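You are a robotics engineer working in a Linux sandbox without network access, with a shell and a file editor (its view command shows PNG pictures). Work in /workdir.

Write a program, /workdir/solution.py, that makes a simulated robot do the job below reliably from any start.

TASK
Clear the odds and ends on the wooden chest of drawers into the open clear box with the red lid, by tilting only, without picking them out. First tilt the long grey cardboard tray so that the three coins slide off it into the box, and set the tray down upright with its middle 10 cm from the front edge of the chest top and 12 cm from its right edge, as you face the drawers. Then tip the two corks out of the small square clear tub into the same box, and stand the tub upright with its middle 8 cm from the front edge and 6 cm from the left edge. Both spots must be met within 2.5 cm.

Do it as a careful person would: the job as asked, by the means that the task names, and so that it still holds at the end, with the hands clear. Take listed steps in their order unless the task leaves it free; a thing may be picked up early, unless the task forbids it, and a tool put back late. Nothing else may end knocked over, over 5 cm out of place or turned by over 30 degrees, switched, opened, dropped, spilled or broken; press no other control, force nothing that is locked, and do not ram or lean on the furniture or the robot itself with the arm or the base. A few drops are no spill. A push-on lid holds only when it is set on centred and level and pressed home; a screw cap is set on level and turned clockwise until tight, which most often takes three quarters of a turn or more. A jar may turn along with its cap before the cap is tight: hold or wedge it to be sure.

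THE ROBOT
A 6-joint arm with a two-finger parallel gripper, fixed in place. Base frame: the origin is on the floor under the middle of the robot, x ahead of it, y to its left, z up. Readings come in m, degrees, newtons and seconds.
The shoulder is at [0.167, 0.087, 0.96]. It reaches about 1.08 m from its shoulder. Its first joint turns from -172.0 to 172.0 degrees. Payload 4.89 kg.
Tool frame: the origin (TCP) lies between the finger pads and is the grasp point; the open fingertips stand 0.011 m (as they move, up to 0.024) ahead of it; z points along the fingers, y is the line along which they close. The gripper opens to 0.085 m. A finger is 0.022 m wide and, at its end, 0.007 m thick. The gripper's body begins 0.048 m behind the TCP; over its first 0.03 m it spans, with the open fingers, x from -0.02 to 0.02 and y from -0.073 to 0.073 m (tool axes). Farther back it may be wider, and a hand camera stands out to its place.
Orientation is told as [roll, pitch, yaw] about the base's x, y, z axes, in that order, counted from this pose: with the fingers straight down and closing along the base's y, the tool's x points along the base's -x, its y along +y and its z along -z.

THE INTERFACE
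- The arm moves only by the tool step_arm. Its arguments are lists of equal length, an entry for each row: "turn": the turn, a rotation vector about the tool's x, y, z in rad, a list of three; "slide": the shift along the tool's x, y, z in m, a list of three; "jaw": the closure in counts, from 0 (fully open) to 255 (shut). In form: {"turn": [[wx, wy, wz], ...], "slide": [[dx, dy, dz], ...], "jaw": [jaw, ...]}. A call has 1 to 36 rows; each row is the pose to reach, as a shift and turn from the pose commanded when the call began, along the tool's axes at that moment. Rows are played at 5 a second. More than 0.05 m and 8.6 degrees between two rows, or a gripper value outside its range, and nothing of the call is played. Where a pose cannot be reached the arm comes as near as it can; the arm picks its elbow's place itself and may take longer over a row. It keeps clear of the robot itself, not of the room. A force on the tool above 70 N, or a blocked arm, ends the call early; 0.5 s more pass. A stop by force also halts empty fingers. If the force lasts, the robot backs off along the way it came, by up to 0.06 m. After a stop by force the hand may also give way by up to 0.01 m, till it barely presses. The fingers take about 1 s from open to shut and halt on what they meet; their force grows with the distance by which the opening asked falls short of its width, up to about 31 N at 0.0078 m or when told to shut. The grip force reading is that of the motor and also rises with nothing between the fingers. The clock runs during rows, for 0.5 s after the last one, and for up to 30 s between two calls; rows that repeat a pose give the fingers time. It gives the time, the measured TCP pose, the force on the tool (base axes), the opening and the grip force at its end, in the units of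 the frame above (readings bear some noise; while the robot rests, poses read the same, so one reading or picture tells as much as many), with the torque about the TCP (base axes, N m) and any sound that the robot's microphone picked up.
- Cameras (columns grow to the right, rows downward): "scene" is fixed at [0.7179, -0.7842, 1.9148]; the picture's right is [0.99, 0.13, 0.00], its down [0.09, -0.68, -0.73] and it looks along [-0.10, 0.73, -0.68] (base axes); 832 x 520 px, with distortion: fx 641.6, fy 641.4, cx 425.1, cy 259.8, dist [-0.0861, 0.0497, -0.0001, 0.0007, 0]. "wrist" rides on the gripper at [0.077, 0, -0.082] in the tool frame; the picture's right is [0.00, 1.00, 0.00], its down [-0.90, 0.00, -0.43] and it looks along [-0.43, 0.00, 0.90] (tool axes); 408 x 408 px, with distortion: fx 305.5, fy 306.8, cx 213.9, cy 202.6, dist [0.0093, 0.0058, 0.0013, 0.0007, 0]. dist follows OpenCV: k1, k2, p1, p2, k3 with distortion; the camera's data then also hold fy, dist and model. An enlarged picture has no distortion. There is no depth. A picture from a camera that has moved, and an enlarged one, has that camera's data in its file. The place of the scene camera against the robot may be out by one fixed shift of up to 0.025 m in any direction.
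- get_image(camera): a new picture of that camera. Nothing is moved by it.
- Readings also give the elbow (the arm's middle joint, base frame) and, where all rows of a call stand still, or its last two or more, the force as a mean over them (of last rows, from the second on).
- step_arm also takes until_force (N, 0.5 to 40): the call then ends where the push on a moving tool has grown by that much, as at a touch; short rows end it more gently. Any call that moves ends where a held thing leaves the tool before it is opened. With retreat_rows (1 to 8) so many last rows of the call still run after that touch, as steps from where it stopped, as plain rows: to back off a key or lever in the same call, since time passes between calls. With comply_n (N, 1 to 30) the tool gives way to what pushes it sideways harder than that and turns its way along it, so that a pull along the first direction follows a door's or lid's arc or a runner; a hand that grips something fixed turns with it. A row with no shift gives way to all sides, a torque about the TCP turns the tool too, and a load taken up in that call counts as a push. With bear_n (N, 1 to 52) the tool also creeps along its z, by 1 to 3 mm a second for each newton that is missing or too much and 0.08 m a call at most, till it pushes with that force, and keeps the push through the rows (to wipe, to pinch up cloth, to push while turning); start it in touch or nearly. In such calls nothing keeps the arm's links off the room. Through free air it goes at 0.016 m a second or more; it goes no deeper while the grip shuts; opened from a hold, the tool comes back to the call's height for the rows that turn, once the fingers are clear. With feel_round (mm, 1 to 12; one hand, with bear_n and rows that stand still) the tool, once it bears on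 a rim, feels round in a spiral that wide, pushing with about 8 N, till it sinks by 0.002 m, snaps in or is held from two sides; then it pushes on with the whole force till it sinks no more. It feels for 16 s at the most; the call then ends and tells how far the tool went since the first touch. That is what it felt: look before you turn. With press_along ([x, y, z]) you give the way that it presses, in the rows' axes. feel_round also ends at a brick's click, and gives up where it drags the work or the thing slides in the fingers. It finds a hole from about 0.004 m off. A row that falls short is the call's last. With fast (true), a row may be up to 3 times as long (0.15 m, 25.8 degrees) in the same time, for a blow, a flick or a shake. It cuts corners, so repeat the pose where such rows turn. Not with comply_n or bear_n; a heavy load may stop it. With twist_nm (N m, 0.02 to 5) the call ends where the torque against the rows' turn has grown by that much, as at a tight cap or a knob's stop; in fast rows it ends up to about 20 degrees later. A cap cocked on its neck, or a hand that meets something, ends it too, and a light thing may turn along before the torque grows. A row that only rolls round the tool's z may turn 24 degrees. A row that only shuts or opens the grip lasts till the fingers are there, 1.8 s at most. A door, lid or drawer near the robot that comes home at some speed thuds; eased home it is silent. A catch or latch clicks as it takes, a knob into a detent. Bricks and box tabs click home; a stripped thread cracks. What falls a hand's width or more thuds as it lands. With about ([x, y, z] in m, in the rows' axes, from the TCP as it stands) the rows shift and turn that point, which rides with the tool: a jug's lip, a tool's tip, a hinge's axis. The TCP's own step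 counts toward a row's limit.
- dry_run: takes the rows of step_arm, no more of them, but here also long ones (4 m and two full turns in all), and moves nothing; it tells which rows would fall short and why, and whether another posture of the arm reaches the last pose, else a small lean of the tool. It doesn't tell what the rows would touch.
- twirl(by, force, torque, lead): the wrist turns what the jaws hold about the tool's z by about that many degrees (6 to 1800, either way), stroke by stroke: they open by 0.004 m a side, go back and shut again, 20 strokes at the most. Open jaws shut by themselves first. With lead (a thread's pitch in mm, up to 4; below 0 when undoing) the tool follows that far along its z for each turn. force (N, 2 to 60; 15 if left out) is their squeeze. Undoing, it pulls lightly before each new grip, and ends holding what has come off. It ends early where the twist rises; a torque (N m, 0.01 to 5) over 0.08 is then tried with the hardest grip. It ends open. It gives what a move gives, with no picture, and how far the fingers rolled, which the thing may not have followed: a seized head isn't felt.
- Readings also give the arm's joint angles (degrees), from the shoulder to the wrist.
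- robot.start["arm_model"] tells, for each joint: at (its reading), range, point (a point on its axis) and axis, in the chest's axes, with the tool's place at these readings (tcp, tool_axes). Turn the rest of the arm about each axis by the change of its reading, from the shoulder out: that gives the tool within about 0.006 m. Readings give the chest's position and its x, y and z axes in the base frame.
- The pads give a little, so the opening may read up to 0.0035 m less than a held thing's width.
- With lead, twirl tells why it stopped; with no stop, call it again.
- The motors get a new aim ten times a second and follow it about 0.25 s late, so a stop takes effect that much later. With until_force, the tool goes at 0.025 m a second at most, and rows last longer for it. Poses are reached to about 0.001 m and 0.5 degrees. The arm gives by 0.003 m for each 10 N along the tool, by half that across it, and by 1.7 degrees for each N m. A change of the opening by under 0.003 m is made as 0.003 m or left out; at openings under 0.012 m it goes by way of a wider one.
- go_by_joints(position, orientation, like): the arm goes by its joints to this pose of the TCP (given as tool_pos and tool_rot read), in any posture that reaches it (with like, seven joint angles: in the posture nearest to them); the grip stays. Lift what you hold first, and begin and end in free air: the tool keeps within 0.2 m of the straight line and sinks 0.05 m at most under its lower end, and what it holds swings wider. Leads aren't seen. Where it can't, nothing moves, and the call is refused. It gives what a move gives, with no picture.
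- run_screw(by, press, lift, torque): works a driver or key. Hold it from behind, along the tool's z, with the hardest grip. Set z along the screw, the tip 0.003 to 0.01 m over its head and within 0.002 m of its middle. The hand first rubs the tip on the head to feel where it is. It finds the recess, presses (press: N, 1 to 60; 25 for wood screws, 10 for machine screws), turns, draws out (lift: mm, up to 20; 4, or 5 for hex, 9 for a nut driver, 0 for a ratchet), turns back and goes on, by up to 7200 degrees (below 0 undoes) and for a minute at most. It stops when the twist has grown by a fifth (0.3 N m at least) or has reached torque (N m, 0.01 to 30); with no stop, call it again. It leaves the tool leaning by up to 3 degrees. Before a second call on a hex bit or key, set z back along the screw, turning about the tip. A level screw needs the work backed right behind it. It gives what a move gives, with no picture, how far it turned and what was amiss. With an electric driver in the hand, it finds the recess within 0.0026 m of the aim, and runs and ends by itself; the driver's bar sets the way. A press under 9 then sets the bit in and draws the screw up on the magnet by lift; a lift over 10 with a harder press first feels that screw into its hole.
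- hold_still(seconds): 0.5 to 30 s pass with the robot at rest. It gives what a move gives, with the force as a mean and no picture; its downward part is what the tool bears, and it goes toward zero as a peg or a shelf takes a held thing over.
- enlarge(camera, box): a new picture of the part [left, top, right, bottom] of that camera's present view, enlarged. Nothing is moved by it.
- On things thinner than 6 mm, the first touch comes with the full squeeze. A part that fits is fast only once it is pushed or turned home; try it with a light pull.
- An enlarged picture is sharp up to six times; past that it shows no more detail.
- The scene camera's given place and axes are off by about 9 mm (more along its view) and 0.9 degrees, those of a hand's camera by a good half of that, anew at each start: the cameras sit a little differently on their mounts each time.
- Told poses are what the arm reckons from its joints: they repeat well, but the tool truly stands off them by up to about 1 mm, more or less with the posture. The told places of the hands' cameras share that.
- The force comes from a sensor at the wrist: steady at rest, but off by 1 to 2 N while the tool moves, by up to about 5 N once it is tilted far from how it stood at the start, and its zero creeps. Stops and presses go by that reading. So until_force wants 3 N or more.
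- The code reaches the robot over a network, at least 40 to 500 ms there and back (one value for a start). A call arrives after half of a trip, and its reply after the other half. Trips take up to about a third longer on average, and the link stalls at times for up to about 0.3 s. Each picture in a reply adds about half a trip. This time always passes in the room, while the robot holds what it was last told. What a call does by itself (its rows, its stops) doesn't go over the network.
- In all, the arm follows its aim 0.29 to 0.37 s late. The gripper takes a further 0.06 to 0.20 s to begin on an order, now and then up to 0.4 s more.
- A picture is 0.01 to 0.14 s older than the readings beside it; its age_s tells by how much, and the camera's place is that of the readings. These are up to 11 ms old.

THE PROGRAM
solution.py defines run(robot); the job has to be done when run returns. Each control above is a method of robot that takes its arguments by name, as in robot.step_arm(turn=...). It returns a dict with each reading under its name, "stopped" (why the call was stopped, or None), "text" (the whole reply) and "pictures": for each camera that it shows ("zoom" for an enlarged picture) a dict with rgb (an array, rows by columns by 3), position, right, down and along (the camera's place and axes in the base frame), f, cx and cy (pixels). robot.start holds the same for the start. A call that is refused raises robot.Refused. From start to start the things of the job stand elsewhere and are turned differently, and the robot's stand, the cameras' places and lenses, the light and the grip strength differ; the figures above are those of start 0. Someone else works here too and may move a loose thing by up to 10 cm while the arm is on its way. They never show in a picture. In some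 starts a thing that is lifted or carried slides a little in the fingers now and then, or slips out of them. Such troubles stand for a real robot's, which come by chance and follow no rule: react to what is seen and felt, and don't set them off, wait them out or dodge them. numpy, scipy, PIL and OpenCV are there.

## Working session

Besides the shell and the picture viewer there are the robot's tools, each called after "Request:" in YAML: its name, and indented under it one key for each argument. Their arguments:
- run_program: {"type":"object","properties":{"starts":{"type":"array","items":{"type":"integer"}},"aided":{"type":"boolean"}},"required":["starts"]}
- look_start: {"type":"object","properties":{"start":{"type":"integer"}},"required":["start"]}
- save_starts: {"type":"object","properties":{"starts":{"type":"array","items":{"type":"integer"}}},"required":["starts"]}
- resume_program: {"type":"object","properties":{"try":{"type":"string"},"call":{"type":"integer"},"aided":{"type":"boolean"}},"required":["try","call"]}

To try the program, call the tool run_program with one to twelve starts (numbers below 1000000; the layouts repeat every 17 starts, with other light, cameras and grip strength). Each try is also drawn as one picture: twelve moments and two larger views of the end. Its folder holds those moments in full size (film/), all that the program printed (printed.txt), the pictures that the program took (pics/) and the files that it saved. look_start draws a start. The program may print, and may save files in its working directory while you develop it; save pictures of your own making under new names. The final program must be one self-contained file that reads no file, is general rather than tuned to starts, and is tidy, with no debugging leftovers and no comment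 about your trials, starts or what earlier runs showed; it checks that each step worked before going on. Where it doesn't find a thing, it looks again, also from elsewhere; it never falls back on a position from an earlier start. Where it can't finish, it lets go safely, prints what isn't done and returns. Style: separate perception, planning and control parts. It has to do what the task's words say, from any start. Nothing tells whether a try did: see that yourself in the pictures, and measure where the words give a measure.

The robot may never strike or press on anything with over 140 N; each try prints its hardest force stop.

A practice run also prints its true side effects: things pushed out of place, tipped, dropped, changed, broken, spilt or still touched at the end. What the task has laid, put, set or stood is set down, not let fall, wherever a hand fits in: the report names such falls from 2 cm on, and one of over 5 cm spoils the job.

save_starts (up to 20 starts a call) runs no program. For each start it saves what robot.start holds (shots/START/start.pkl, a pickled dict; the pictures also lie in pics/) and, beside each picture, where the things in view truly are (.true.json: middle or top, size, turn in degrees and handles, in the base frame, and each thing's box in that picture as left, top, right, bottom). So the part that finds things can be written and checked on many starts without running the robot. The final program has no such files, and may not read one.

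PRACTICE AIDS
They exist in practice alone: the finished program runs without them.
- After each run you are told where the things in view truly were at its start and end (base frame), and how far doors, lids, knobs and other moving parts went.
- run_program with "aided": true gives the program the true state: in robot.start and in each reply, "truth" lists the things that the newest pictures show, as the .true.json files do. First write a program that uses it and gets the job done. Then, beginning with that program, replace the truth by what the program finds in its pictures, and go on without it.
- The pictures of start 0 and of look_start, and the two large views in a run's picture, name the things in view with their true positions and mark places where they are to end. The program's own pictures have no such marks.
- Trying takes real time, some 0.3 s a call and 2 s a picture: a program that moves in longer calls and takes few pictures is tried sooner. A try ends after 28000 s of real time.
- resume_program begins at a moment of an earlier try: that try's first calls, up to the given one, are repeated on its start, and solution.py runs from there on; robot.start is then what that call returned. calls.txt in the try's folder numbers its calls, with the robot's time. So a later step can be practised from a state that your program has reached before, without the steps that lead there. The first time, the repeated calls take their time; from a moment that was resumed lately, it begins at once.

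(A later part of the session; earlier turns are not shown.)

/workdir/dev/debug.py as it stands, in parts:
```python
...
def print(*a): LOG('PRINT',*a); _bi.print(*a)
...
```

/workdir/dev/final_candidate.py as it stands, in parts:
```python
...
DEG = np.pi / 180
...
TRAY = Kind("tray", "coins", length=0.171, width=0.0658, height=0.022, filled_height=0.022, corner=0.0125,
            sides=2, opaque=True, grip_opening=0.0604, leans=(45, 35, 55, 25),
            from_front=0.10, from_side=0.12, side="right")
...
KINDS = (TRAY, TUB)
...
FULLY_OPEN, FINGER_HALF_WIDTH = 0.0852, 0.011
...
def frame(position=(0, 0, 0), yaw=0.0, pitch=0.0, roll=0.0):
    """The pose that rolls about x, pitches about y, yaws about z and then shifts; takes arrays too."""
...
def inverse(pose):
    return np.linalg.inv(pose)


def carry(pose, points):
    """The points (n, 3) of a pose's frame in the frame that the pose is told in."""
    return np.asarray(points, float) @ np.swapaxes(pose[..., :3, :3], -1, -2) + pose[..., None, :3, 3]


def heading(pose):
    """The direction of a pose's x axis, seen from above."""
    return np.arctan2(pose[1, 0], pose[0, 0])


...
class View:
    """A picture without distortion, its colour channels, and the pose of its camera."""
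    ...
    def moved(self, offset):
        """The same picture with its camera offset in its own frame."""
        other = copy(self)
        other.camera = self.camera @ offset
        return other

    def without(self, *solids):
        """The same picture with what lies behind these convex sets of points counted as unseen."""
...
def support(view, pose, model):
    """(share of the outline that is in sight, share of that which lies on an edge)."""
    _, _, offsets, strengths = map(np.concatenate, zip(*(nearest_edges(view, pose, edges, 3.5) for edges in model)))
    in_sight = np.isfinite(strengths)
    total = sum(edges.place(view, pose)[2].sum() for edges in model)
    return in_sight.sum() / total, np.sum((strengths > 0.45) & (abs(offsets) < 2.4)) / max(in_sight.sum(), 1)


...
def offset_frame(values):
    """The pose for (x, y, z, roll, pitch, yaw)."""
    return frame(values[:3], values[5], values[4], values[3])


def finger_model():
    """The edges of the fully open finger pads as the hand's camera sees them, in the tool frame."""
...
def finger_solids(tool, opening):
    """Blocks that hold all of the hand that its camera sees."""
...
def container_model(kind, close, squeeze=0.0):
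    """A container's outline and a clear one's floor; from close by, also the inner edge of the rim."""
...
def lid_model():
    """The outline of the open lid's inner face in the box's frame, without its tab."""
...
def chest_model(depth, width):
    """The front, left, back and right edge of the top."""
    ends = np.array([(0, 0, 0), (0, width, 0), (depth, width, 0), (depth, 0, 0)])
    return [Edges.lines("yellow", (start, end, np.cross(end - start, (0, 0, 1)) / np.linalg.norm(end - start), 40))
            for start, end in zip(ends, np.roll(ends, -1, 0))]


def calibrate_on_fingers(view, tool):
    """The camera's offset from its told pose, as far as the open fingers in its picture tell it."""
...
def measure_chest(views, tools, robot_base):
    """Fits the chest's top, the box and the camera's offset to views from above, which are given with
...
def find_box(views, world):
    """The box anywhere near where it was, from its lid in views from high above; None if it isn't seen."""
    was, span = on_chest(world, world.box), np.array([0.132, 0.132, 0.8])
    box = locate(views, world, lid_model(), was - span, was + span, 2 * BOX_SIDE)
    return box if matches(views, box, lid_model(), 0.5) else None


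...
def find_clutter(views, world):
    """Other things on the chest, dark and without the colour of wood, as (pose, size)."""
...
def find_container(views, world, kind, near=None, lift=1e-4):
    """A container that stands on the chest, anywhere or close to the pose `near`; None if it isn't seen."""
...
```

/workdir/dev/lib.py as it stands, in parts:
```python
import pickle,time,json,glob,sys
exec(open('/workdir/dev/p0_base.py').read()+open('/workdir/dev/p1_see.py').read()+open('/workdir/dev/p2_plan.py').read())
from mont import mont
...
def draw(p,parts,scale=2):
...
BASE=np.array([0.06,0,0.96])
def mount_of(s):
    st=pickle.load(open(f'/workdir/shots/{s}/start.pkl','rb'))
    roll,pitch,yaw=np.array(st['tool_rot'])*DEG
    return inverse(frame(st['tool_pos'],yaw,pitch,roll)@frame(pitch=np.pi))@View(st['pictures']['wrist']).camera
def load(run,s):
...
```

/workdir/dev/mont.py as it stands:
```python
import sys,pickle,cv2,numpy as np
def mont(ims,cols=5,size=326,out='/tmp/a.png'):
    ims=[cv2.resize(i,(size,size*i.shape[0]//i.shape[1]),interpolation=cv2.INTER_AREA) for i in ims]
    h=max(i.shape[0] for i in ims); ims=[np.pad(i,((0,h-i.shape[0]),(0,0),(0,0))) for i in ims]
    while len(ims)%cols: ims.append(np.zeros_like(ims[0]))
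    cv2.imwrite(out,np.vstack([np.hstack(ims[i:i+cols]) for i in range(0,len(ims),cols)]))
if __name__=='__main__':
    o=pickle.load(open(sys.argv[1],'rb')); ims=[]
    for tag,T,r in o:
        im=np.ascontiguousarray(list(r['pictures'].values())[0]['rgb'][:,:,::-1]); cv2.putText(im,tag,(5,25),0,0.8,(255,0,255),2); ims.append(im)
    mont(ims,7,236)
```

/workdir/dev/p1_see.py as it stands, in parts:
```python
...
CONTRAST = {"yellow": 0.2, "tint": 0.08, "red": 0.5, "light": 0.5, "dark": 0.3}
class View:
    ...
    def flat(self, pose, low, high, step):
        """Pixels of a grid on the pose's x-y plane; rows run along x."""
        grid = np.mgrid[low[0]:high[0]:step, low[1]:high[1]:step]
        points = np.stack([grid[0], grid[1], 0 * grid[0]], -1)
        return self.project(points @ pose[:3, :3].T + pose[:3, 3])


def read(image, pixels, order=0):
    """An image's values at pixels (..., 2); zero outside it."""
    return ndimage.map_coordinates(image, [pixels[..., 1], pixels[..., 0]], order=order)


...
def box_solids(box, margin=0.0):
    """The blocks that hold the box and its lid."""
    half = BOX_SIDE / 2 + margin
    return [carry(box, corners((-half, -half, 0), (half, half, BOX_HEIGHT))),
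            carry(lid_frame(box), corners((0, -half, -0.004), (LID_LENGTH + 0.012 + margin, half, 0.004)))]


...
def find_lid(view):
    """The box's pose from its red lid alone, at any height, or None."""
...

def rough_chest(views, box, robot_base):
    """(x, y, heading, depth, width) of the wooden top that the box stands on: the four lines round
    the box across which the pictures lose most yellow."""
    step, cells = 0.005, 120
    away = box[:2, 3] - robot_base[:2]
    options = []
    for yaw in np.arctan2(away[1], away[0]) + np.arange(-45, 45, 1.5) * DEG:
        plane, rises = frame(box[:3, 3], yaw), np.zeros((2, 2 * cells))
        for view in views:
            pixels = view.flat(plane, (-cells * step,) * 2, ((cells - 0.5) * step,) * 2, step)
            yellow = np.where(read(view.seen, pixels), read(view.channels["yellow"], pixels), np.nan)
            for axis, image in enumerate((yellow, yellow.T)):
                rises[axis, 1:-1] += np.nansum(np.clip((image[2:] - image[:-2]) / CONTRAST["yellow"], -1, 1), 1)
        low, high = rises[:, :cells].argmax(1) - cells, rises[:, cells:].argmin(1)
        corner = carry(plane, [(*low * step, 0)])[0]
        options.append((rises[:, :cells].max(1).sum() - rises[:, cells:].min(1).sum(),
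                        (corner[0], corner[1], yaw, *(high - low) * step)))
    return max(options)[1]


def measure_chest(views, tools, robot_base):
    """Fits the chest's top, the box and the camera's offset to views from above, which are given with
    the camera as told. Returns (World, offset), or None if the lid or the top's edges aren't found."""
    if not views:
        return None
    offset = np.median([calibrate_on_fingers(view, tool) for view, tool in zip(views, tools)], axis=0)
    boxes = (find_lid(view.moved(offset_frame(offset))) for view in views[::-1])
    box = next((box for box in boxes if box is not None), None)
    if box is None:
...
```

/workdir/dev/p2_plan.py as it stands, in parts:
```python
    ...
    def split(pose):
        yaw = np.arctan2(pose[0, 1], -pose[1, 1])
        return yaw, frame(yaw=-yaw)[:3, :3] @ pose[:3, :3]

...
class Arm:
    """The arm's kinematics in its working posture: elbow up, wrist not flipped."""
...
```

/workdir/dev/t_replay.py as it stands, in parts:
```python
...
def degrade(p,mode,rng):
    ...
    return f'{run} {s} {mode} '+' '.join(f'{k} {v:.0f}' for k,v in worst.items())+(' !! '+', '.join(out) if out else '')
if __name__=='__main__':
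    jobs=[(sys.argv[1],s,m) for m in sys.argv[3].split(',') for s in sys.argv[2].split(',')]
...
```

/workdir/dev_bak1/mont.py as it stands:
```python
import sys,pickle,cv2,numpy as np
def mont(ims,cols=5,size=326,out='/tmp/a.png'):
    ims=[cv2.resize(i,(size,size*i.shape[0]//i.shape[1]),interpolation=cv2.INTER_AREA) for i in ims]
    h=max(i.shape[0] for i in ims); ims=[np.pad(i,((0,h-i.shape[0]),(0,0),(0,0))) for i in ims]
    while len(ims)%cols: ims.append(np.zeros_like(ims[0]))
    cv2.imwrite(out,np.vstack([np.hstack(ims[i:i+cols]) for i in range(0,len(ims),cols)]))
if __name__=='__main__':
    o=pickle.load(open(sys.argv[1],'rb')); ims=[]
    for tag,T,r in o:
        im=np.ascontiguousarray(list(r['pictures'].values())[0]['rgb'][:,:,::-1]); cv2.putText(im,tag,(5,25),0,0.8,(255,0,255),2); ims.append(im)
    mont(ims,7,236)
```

View /tmp/a.png

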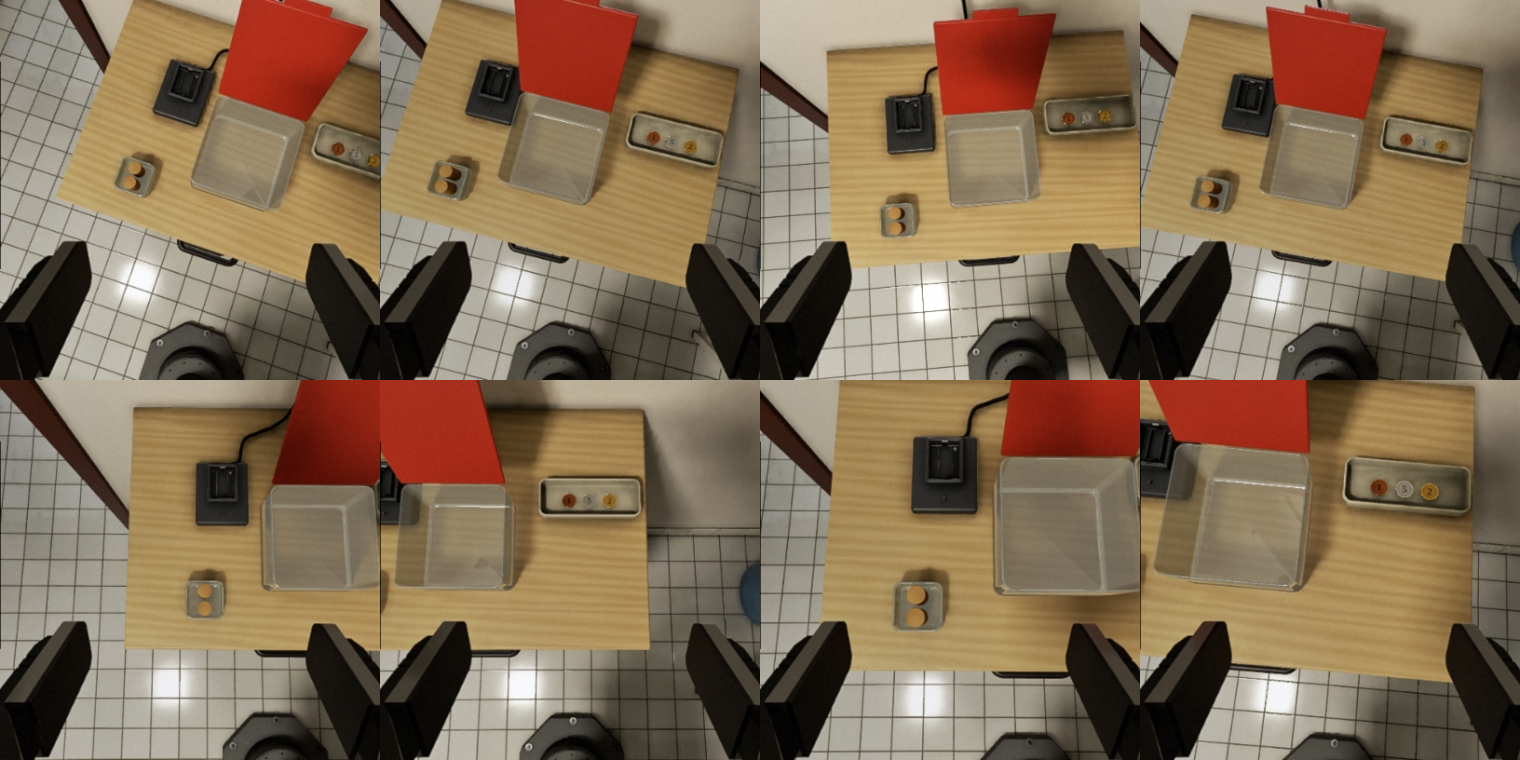

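```bash
cd /workdir/dev; cat > raw.py <<'E'
from lib import *
np.set_printoptions(precision=4,suppress=True,linewidth=200)
def rawpics(run,s,cam='wrist'):
    out=[]
    for f in sorted(glob.glob(f'/workdir/runs/{run}_start{s}/pics/*_{cam}.png')):
        p=json.load(open(f[:-4]+'.json')); p['rgb']=np.ascontiguousarray(cv2.imread(f)[:,:,::-1]); out.append(p)
    return out
E
cat > t107.py <<'E'
from raw import *
P=rawpics('016',107)[1:]; M=mount_of(107); st=pickle.load(open('/workdir/shots/107/start.pkl','rb'))
V=[View(p) for p in P]; T=[v.camera@inverse(M) for v in V]
for v,t in zip(V,T): print('cal',calibrate_on_fingers(v,t))
w,off=measure_chest(V[:2],T[:2],Arm(st).base)
print(off,'\n',w.chest[:3,3],heading(w.chest)/DEG,w.width,w.depth,w.box[:3,3],heading(w.box)/DEG)
bey=lambda i:V[i].moved(offset_frame(off)).without(*finger_solids(T[i],FULLY_OPEN))
for idx in ([0,1],[2,3],[2,3,4,5],[2,3,4,5,6,7]):
    vs=[bey(i) for i in idx]; b=find_box(vs,w); print(idx,'box',None if b is None else b[:3,3])
    w.things={}; w.clutter=find_clutter(vs,w); print([(c[0][:2,3],np.array(c[1])) for c in w.clutter])
    for k in KINDS:
        p=find_container(vs,w,k); print(k.name,None if p is None else (p[:3,3],heading(p)/DEG))
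        if p is not None: w.things[k]=p
tray=frame((0.88,-0.04,0.885),np.pi/2)
print([support(bey(i),tray,container_model(TRAY,False)) for i in range(8)])
mont([draw(P[i],[(bey(i),w.chest,chest_model(w.depth,w.width)),(bey(i),tray,container_model(TRAY,False)),(V[i].moved(offset_frame(off)),T[i],finger_model()),(bey(i),w.box,lid_model())]) for i in (0,1,5,7)],2,750)
E
OMP_NUM_THREADS=1 python t107.py
```

```text
cal [-0.0008  0.002   0.0035  0.0011  0.006  -0.0066]
cal [-0.0008  0.002   0.0035  0.0013  0.0055 -0.0071]
cal [-0.0008  0.0019  0.0035  0.0001  0.0054 -0.0072]
cal [-0.0007  0.002   0.0035  0.0008  0.0052 -0.0068]
cal [-0.0009  0.002   0.0036  0.0018  0.0059 -0.0074]
cal [-0.0009  0.0021  0.0034  0.0013  0.0064 -0.0067]
cal [-0.0007  0.0019  0.0035 -0.0001  0.0051 -0.0066]
cal [-0.0008  0.002   0.0034  0.0012  0.0059 -0.0071]
[-0.0013  0.0023  0.0034  0.0041  0.0092 -0.0088] 
 [ 0.6297 -0.1381  0.8851] -0.1795568835117297 0.597136168587382 0.22031525899560495 [0.8008 0.16   0.8851] -0.17180309025161355
[0, 1] box [0.8008 0.16   0.8851]
[]
tray None
tub (array([0.7103, 0.3316, 0.8851]), np.float64(0.262759073202374))
[2, 3] box [0.8004 0.1598 0.8851]
[]
tray None
tub (array([0.7105, 0.331 , 0.8851]), np.float64(0.19337524477752854))
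[2, 3, 4, 5] box [0.8005 0.1596 0.8851]
[]
tray None
tub (array([0.7107, 0.3306, 0.8851]), np.float64(-0.19825666833673977))
[2, 3, 4, 5, 6, 7] box [0.8005 0.1595 0.8851]
[]
tray None
tub (array([0.7104, 0.3302, 0.8851]), np.float64(-0.10925035824550014))
[(np.float64(0.6481481481481481), np.float64(0.9714285714285714)), (np.float64(1.0), np.float64(1.0)), (np.float64(0.8703703703703703), np.float64(0.9787234042553191)), (np.float64(1.0), np.float64(1.0)), (np.float64(0.16666666666666666), np.float64(0.0)), (np.float64(1.0), np.float64(1.0)), (np.float64(0.16666666666666666), np.float64(0.0)), (np.float64(1.0), np.float64(1.0))]
```

View /tmp/a.png

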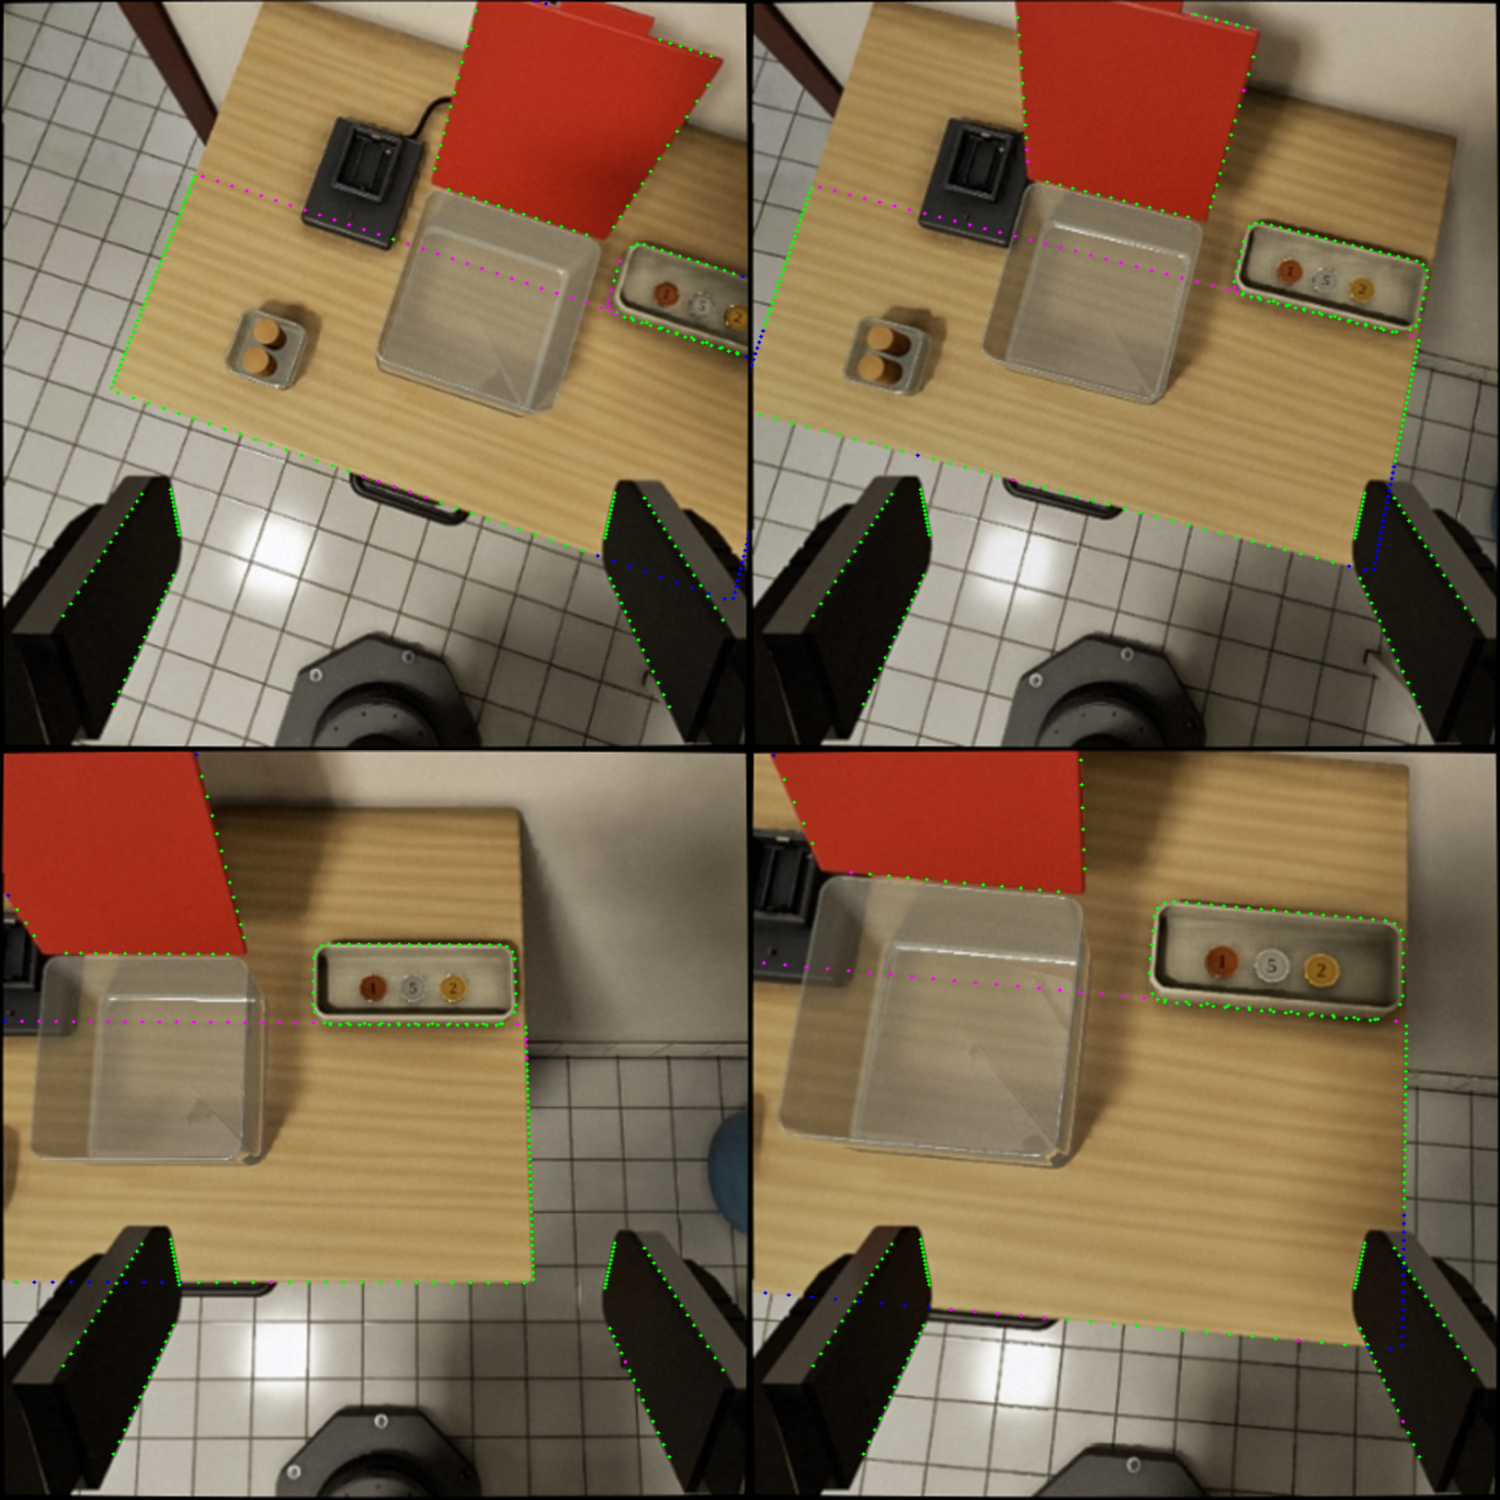

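```bash
cd /workdir; for s in 106 109 111; do echo == $s; cut -c1-120 runs/016_start$s/calls.txt | sed -n 24,70p | tr '\n' ';'; echo; ls runs/016_start$s/pics/*wrist.png | wc -l; done; cd dev; python - <<'E'
import cv2,glob
from mont import mont
ims=[]
for s in (106,109,111):
    fs=sorted(glob.glob(f'/workdir/runs/016_start{s}/pics/0*_wrist.png'))
    for f in fs[10:24]:
        im=cv2.imread(f); cv2.putText(im,f'{s} {f[-13:-10]}',(5,25),0,0.9,(255,0,255),2); ims.append(im)
    while len(ims)%7: ims.append(ims[-1]*0)
mont(ims,7,250)
E
```

```text
== 106
24 78.7 s step_arm;25 81.5 s step_arm;26 81.8 s get_image;27 94.4 s step_arm;28 100.0 s step_arm;29 100.3 s get_image;30 104.6 s step_arm;31 104.9 s get_image;32 107.5 s step_arm;33 110.0 s step_arm;34 110.3 s get_image;35 116.2 s step_arm;36 116.5 s get_image;37 122.8 s step_arm;38 127.4 s step_arm;39 133.6 s step_arm;40 133.9 s get_image;41 139.8 s step_arm;42 140.1 s get_image;43 143.6 s step_arm;44 145.8 s step_arm;45 149.7 s step_arm;46 153.4 s step_arm;47 153.7 s get_image;48 156.1 s step_arm;49 156.4 s get_image;50 165.7 s step_arm;51 166.0 s get_image;52 170.2 s step_arm;53 170.5 s get_image;54 173.2 s step_arm;55 175.8 s step_arm;56 176.1 s get_image;57 179.0 s step_arm;58 179.4 s get_image;59 182.8 s step_arm;60 186.8 s step_arm;61 188.9 s step_arm;62 191.4 s step_arm;63 191.8 s get_image;64 195.4 s step_arm;65 195.8 s get_image;66 207.0 s step_arm;67 212.2 s step_arm;68 217.3 s step_arm;69 217.7 s get_image;
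25
== 109
24 71.6 s step_arm;25 75.1 s step_arm;26 76.9 s step_arm;27 79.3 s step_arm;28 79.5 s get_image;29 91.8 s step_arm;30 97.3 s step_arm;31 97.4 s get_image;32 101.5 s step_arm;33 101.6 s get_image;34 103.9 s step_arm;35 106.3 s step_arm;36 106.4 s get_image;37 112.1 s step_arm;38 112.2 s get_image;39 118.5 s step_arm;40 122.9 s step_arm;41 129.0 s step_arm;42 129.1 s get_image;43 134.1 s step_arm;44 136.2 s step_arm;45 139.7 s step_arm;46 139.8 s get_image;47 141.9 s step_arm;48 142.0 s get_image;49 150.6 s step_arm;50 150.7 s get_image;51 154.8 s step_arm;52 154.9 s get_image;53 157.2 s step_arm;54 159.6 s step_arm;55 159.7 s get_image;56 163.0 s step_arm;57 163.1 s get_image;58 166.5 s step_arm;59 168.0 s step_arm;60 170.0 s step_arm;61 172.1 s step_arm;62 172.2 s get_image;63 175.4 s step_arm;64 175.5 s get_image;65 185.2 s step_arm;66 190.2 s step_arm;67 195.3 s step_arm;68 195.4 s get_image;
25
== 111
24 73.7 s step_arm;25 76.1 s step_arm;26 76.2 s get_image;27 87.1 s step_arm;28 92.8 s step_arm;29 92.9 s get_image;30 96.9 s step_arm;31 97.0 s get_image;32 99.2 s step_arm;33 101.6 s step_arm;34 101.8 s get_image;35 107.0 s step_arm;36 107.1 s get_image;37 111.2 s step_arm;38 111.3 s get_image;39 117.5 s step_arm;40 122.0 s step_arm;41 125.8 s step_arm;42 129.6 s step_arm;43 129.8 s get_image;44 135.7 s step_arm;45 137.7 s step_arm;46 141.3 s step_arm;47 141.4 s get_image;48 143.6 s step_arm;49 143.7 s get_image;50 152.1 s step_arm;51 152.3 s get_image;52 156.2 s step_arm;53 156.4 s get_image;54 158.6 s step_arm;55 160.9 s step_arm;56 161.1 s get_image;57 163.9 s step_arm;58 164.0 s get_image;59 167.3 s step_arm;60 171.2 s step_arm;61 173.0 s step_arm;62 175.4 s step_arm;63 175.5 s get_image;64 178.8 s step_arm;65 178.9 s get_image;66 191.6 s step_arm;67 196.8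 s step_arm;68 202.0 s step_arm;69 202.1 s get_image;
25
```

View /tmp/a.png

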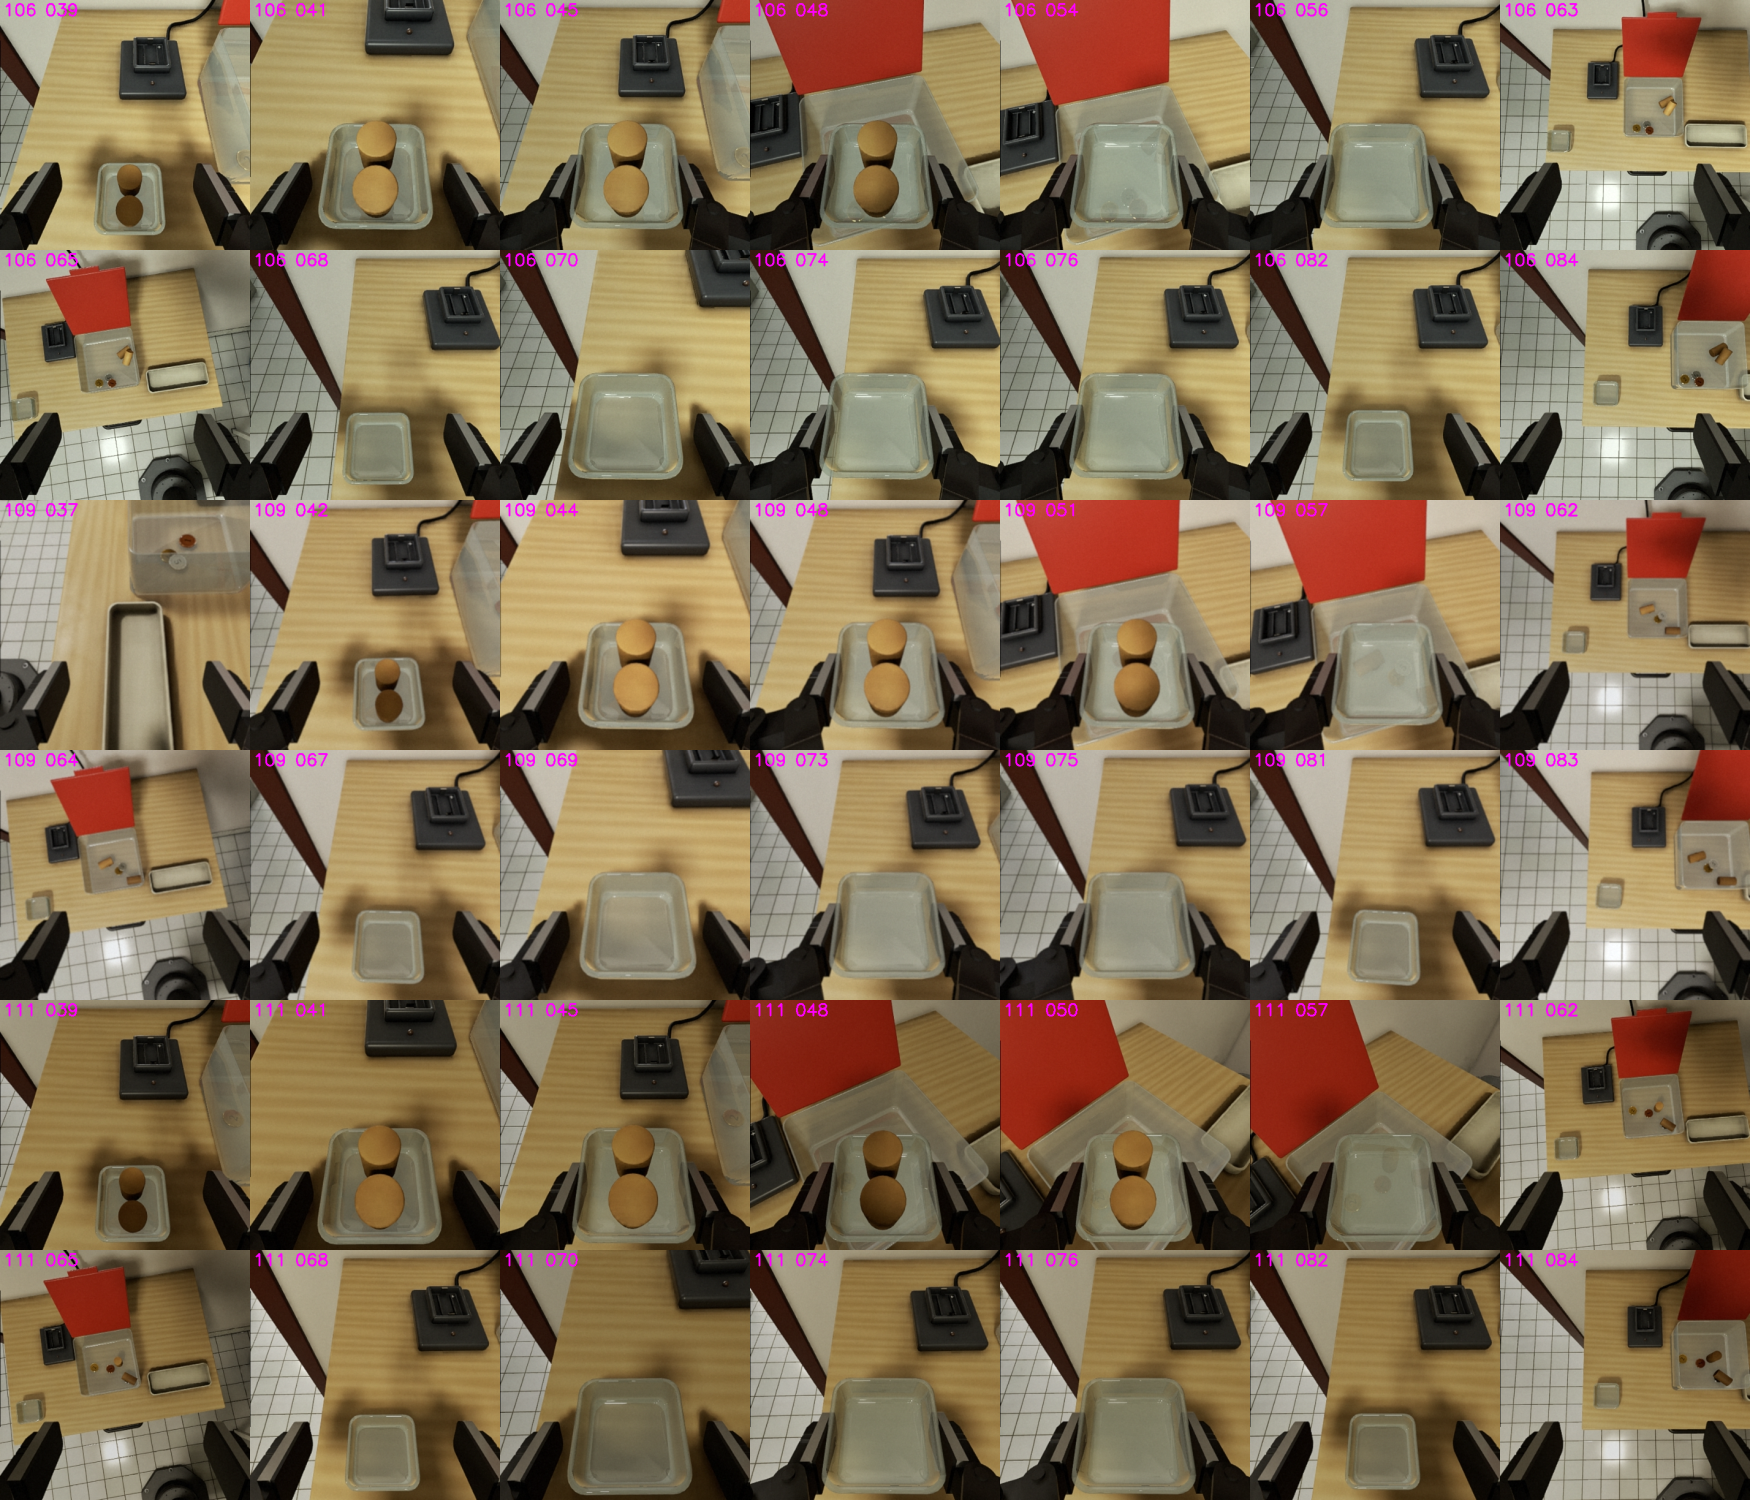

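```bash
cd /workdir/dev; python - <<'E'
import cv2,glob
from mont import mont
fs=sorted(glob.glob('/workdir/runs/016_start111/pics/0*_wrist.png'))
print([f[-13:-10] for f in fs])
ims=[cv2.imread(f) for f in (fs[7],fs[8],fs[9])]
im=cv2.imread(fs[-2]); ims.append(cv2.resize(im[100:260,250:408],(408,408),interpolation=cv2.INTER_CUBIC))
im=cv2.imread(fs[-1]); ims.append(cv2.resize(im[80:260,0:180],(408,408),interpolation=cv2.INTER_CUBIC))
fs=sorted(glob.glob('/workdir/runs/016_start109/pics/0*_wrist.png'))
im=cv2.imread(fs[-1]); ims.append(cv2.resize(im[80:260,0:180],(408,408),interpolation=cv2.INTER_CUBIC))
mont(ims,3,500)
E
```

```text
['000', '004', '006', '009', '011', '015', '018', '025', '028', '034', '039', '041', '045', '048', '050', '057', '062', '065', '068', '070', '074', '076', '082', '084', '090']
```

View /tmp/a.png

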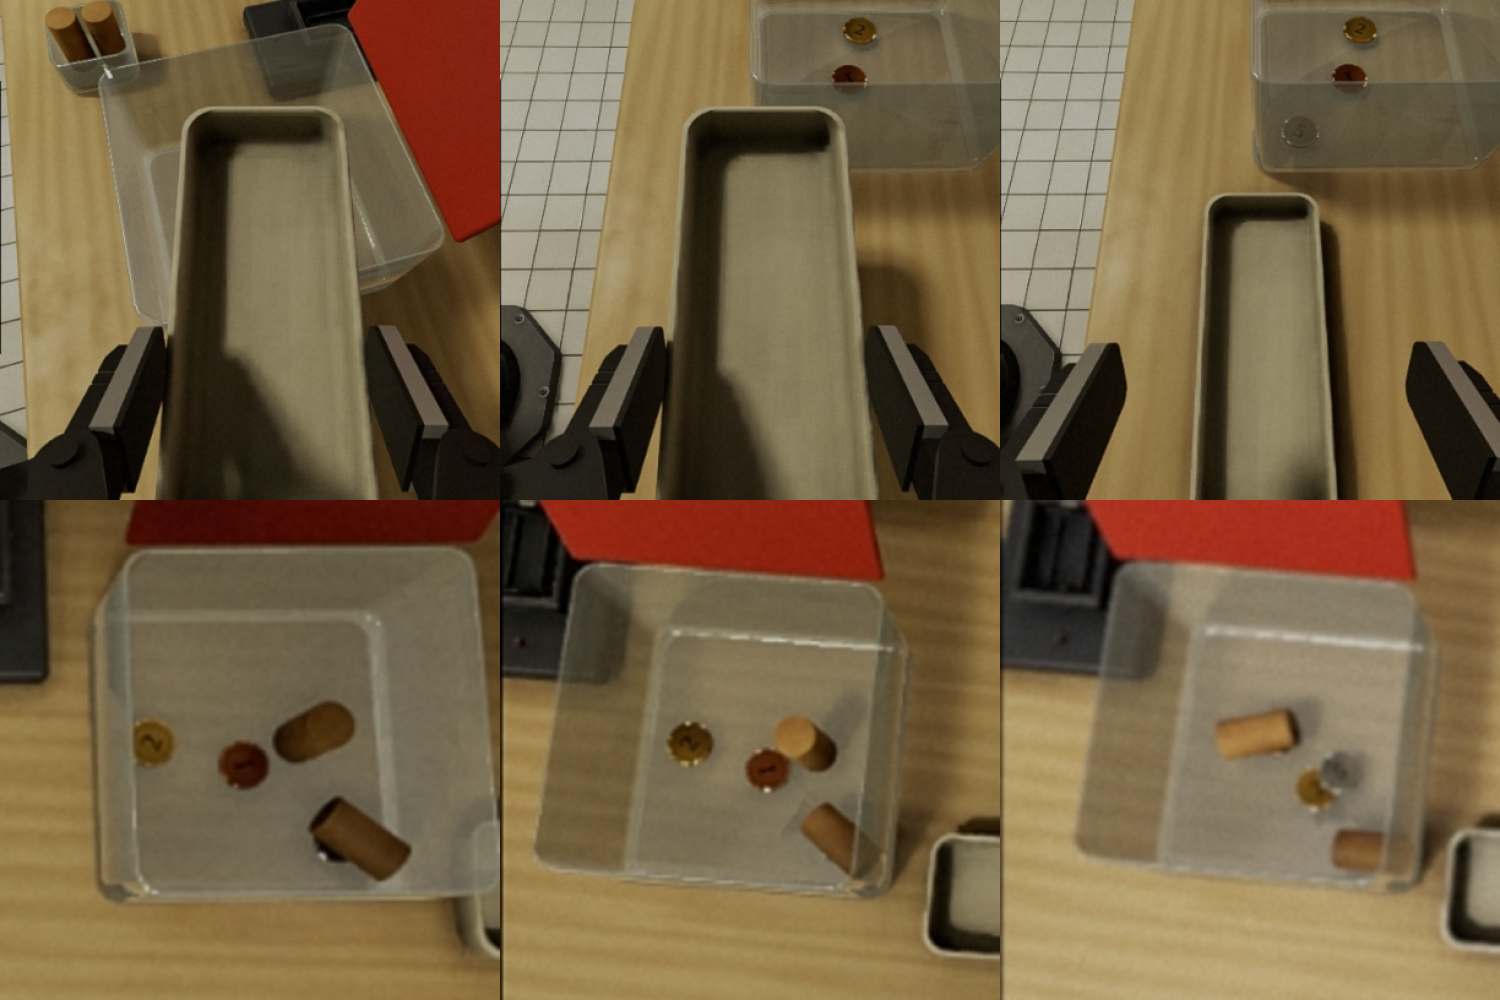

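```bash
cd /workdir/dev; cp p1_see.py /tmp/p1_old.py; python - <<'E'
s=open('p1_see.py').read()
a=s.index('def rough_chest'); b=s.index('def measure_chest')
new='''def rough_chest(views, box, robot_base):
    """(x, y, heading, depth, width) of the wooden top that the box stands on: the lines round the box
    across which the pictures lose most yellow. The back edge is faint, so the sides' length counts too."""
    step, cells = 0.005, 120
    away = box[:2, 3] - robot_base[:2]
    options = []
    for yaw in np.arctan2(away[1], away[0]) + np.arange(-45, 45, 1.5) * DEG:
        plane, rises = frame(box[:3, 3], yaw), 0
        for view in views:
            pixels = view.flat(plane, (-cells * step,) * 2, ((cells - 0.5) * step,) * 2, step)
            yellow = np.where(read(view.seen, pixels), read(view.channels["yellow"], pixels), np.nan)
            rises += np.nan_to_num(np.clip(np.array(np.gradient(yellow)) / (CONTRAST["yellow"] / 2), -1, 1))
        ahead, across = rises[0].sum(1), rises[1].sum(0)
        front, right, left = ahead[:cells].argmax(), across[:cells].argmax(), cells + across[cells:].argmin()
        sides = np.cumsum(rises[1, :, right] - rises[1, :, left] - 0.2 * len(views))
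        back = cells + (sides - rises[0, :, right:left].sum(1))[cells:].argmax()
        corner = carry(plane, [((front - cells) * step, (right - cells) * step, 0)])[0]
        options.append((ahead[front] - ahead[back] + across[right] - across[left],
                        (corner[0], corner[1], yaw, (back - front) * step, (left - right) * step)))
    return max(options)[1]


'''
open('p1_see.py','w').write(s[:a]+new+s[b:])
E
cat > t_chest.py <<'E'
from raw import *
import multiprocessing as mp, os, re
from t_replay import degrade
src=open('/tmp/p1_old.py').read(); a=src.index('def rough_chest'); b=src.index('def measure_chest')
exec(src[a:b].replace('def rough_chest','def old_rough'))
M0=mount_of(107)
def one(a):
    run,s,mode=a; rng=np.random.default_rng(0)
    P=rawpics(run,s)[1:3]; V=[View(degrade(p,mode,rng)) for p in P]
    T=[v.camera@inverse(M0) for v in V]
    off=np.median([calibrate_on_fingers(v,t) for v,t in zip(V,T)],axis=0)
    box=next((b for b in (find_lid(v.moved(offset_frame(off))) for v in V[::-1]) if b is not None),None)
    if box is None: return f'{run} {s} {mode} nolid'
    clear=[v.moved(offset_frame(off)).without(*finger_solids(t,FULLY_OPEN),*box_solids(box,0.004)) for v,t in zip(V,T)]
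    t0=time.process_time(); n=rough_chest(clear,box,BASE); t1=time.process_time(); o=old_rough(clear,box,BASE); t2=time.process_time()
    return f'{run} {s} {mode} new d {n[3]:.3f} w {n[4]:.3f} yaw {n[2]/DEG:.1f} | old d {o[3]:.3f} w {o[4]:.3f} yaw {o[2]/DEG:.1f} t {t1-t0:.1f} {t2-t1:.1f}'
if __name__=='__main__':
    runs=[re.findall(r'(\d+)_start(\d+)',d)[0] for r in sys.argv[1].split(',') for d in sorted(glob.glob(f'/workdir/runs/{r}_start*'))]
    with mp.Pool(2) as pool:
        for r in pool.imap(one,[(r,s,m) for m in sys.argv[2].split(',') for r,s in runs]): print(r,flush=True)
E
OMP_NUM_THREADS=1 python t_chest.py 010,011,012,013,016 none
```

```text
010 0 none new d 0.425 w 0.595 yaw -0.3 | old d 0.425 w 0.595 yaw -0.3 t 1.2 1.2
010 1 none new d 0.425 w 0.605 yaw 0.7 | old d 0.425 w 0.605 yaw 0.7 t 1.3 1.3
010 2 none new d 0.425 w 0.600 yaw 0.2 | old d 0.425 w 0.600 yaw 0.2 t 1.3 1.0
011 11 none new d 0.425 w 0.595 yaw 0.0 | old d 0.425 w 0.595 yaw 0.0 t 1.2 1.1
011 12 none new d 0.425 w 0.600 yaw 0.6 | old d 0.425 w 0.600 yaw 0.6 t 1.1 1.0
011 13 none new d 0.430 w 0.600 yaw 0.0 | old d 0.430 w 0.600 yaw 0.0 t 1.2 1.2
011 14 none new d 0.425 w 0.595 yaw 0.1 | old d 0.425 w 0.595 yaw 0.1 t 1.0 0.8
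011 15 none new d 0.430 w 0.600 yaw 0.3 | old d 0.425 w 0.600 yaw 0.3 t 1.3 1.2
011 16 none new d 0.425 w 0.600 yaw -0.0 | old d 0.425 w 0.600 yaw -0.0 t 0.8 0.8
011 3 none new d 0.420 w 0.600 yaw -0.1 | old d 0.420 w 0.600 yaw -0.1 t 1.2 1.2
011 4 none new d 0.425 w 0.595 yaw -0.7 | old d 0.425 w 0.595 yaw -0.7 t 0.9 0.9
011 6 none new d 0.430 w 0.595 yaw -0.2 | old d 0.430 w 0.595 yaw -0.2 t 1.2 1.2
011 9 none new d 0.425 w 0.595 yaw -0.1 | old d 0.425 w 0.595 yaw -0.1 t 1.2 1.2
012 17 none new d 0.425 w 0.595 yaw -0.1 | old d 0.425 w 0.595 yaw -0.1 t 1.3 1.2
012 18 none new d 0.425 w 0.595 yaw -0.7 | old d 0.425 w 0.595 yaw -0.7 t 1.2 1.1
012 19 none new d 0.425 w 0.600 yaw 0.1 | old d 0.425 w 0.600 yaw 0.1 t 1.2 1.2
012 20 none new d 0.430 w 0.600 yaw -0.5 | old d 0.430 w 0.600 yaw -0.5 t 1.2 1.2
012 21 none new d 0.425 w 0.605 yaw 0.7 | old d 0.425 w 0.605 yaw 0.7 t 1.2 1.2
012 22 none new d 0.425 w 0.600 yaw 0.3 | old d 0.425 w 0.600 yaw 0.3 t 1.2 1.1
012 23 none new d 0.425 w 0.600 yaw 0.0 | old d 0.425 w 0.600 yaw 0.0 t 1.3 1.2
012 24 none new d 0.425 w 0.600 yaw 0.7 | old d 0.425 w 0.600 yaw 0.7 t 1.2 1.2
012 25 none new d 0.425 w 0.605 yaw 0.2 | old d 0.425 w 0.605 yaw 0.2 t 1.1 1.0
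012 26 none new d 0.430 w 0.600 yaw -0.3 | old d 0.425 w 0.600 yaw -0.3 t 1.2 1.2
012 27 none new d 0.425 w 0.600 yaw -0.8 | old d 0.425 w 0.600 yaw -0.8 t 1.0 1.0
012 28 none new d 0.425 w 0.600 yaw -0.0 | old d 0.425 w 0.600 yaw -0.0 t 1.3 1.2
013 29 none new d 0.425 w 0.600 yaw -0.7 | old d 0.425 w 0.600 yaw -0.7 t 1.1 1.0
013 30 none new d 0.430 w 0.600 yaw 0.1 | old d 0.430 w 0.600 yaw 0.1 t 1.0 1.0
013 31 none new d 0.425 w 0.600 yaw 0.1 | old d 0.425 w 0.600 yaw 0.1 t 1.1 1.0
013 32 none new d 0.425 w 0.600 yaw 0.1 | old d 0.425 w 0.600 yaw 0.1 t 1.3 1.2
013 33 none new d 0.430 w 0.595 yaw 0.0 | old d 0.430 w 0.595 yaw 0.0 t 0.9 0.8
013 34 none new d 0.425 w 0.595 yaw -0.1 | old d 0.425 w 0.595 yaw -0.1 t 1.1 1.0
013 35 none new d 0.425 w 0.600 yaw 0.7 | old d 0.425 w 0.600 yaw 0.7 t 1.3 1.2
013 36 none new d 0.425 w 0.600 yaw 0.2 | old d 0.425 w 0.600 yaw 0.2 t 0.8 0.8
013 37 none new d 0.430 w 0.595 yaw -0.1 | old d 0.430 w 0.595 yaw -0.1 t 1.0 0.9
013 38 none new d 0.425 w 0.600 yaw -0.7 | old d 0.425 w 0.600 yaw -0.7 t 0.8 0.9
013 39 none new d 0.425 w 0.600 yaw 0.1 | old d 0.425 w 0.600 yaw 0.1 t 1.0 1.0
013 40 none new d 0.420 w 0.600 yaw 0.0 | old d 0.420 w 0.600 yaw 0.0 t 1.1 1.0
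016 101 none new d 0.430 w 0.600 yaw 0.1 | old d 0.430 w 0.600 yaw 0.1 t 1.2 1.1
016 102 none new d 0.425 w 0.605 yaw -0.2 | old d 0.425 w 0.605 yaw -0.2 t 1.0 1.0
016 103 none new d 0.425 w 0.600 yaw -0.8 | old d 0.425 w 0.600 yaw -0.8 t 1.2 1.1
016 104 none new d 0.430 w 0.600 yaw -0.1 | old d 0.430 w 0.600 yaw -0.1 t 1.0 1.0
016 105 none new d 0.430 w 0.595 yaw -0.4 | old d 0.430 w 0.595 yaw -0.4 t 0.9 0.8
016 106 none new d 0.425 w 0.595 yaw -0.8 | old d 0.425 w 0.595 yaw -0.8 t 1.2 1.2
016 107 none new d 0.425 w 0.600 yaw 0.3 | old d 0.215 w 0.600 yaw 0.3 t 0.8 0.7
016 108 none new d 0.425 w 0.600 yaw -0.2 | old d 0.425 w 0.600 yaw -0.2 t 1.3 1.2
016 109 none new d 0.425 w 0.605 yaw 0.8 | old d 0.425 w 0.605 yaw 0.8 t 0.8 0.8
016 110 none new d 0.430 w 0.595 yaw -0.1 | old d 0.430 w 0.595 yaw -0.1 t 1.3 1.2
016 111 none new d 0.425 w 0.600 yaw -0.2 | old d 0.425 w 0.600 yaw -0.2 t 0.8 0.7
016 112 none new d 0.430 w 0.600 yaw 0.7 | old d 0.430 w 0.600 yaw 0.7 t 0.9 0.9
```

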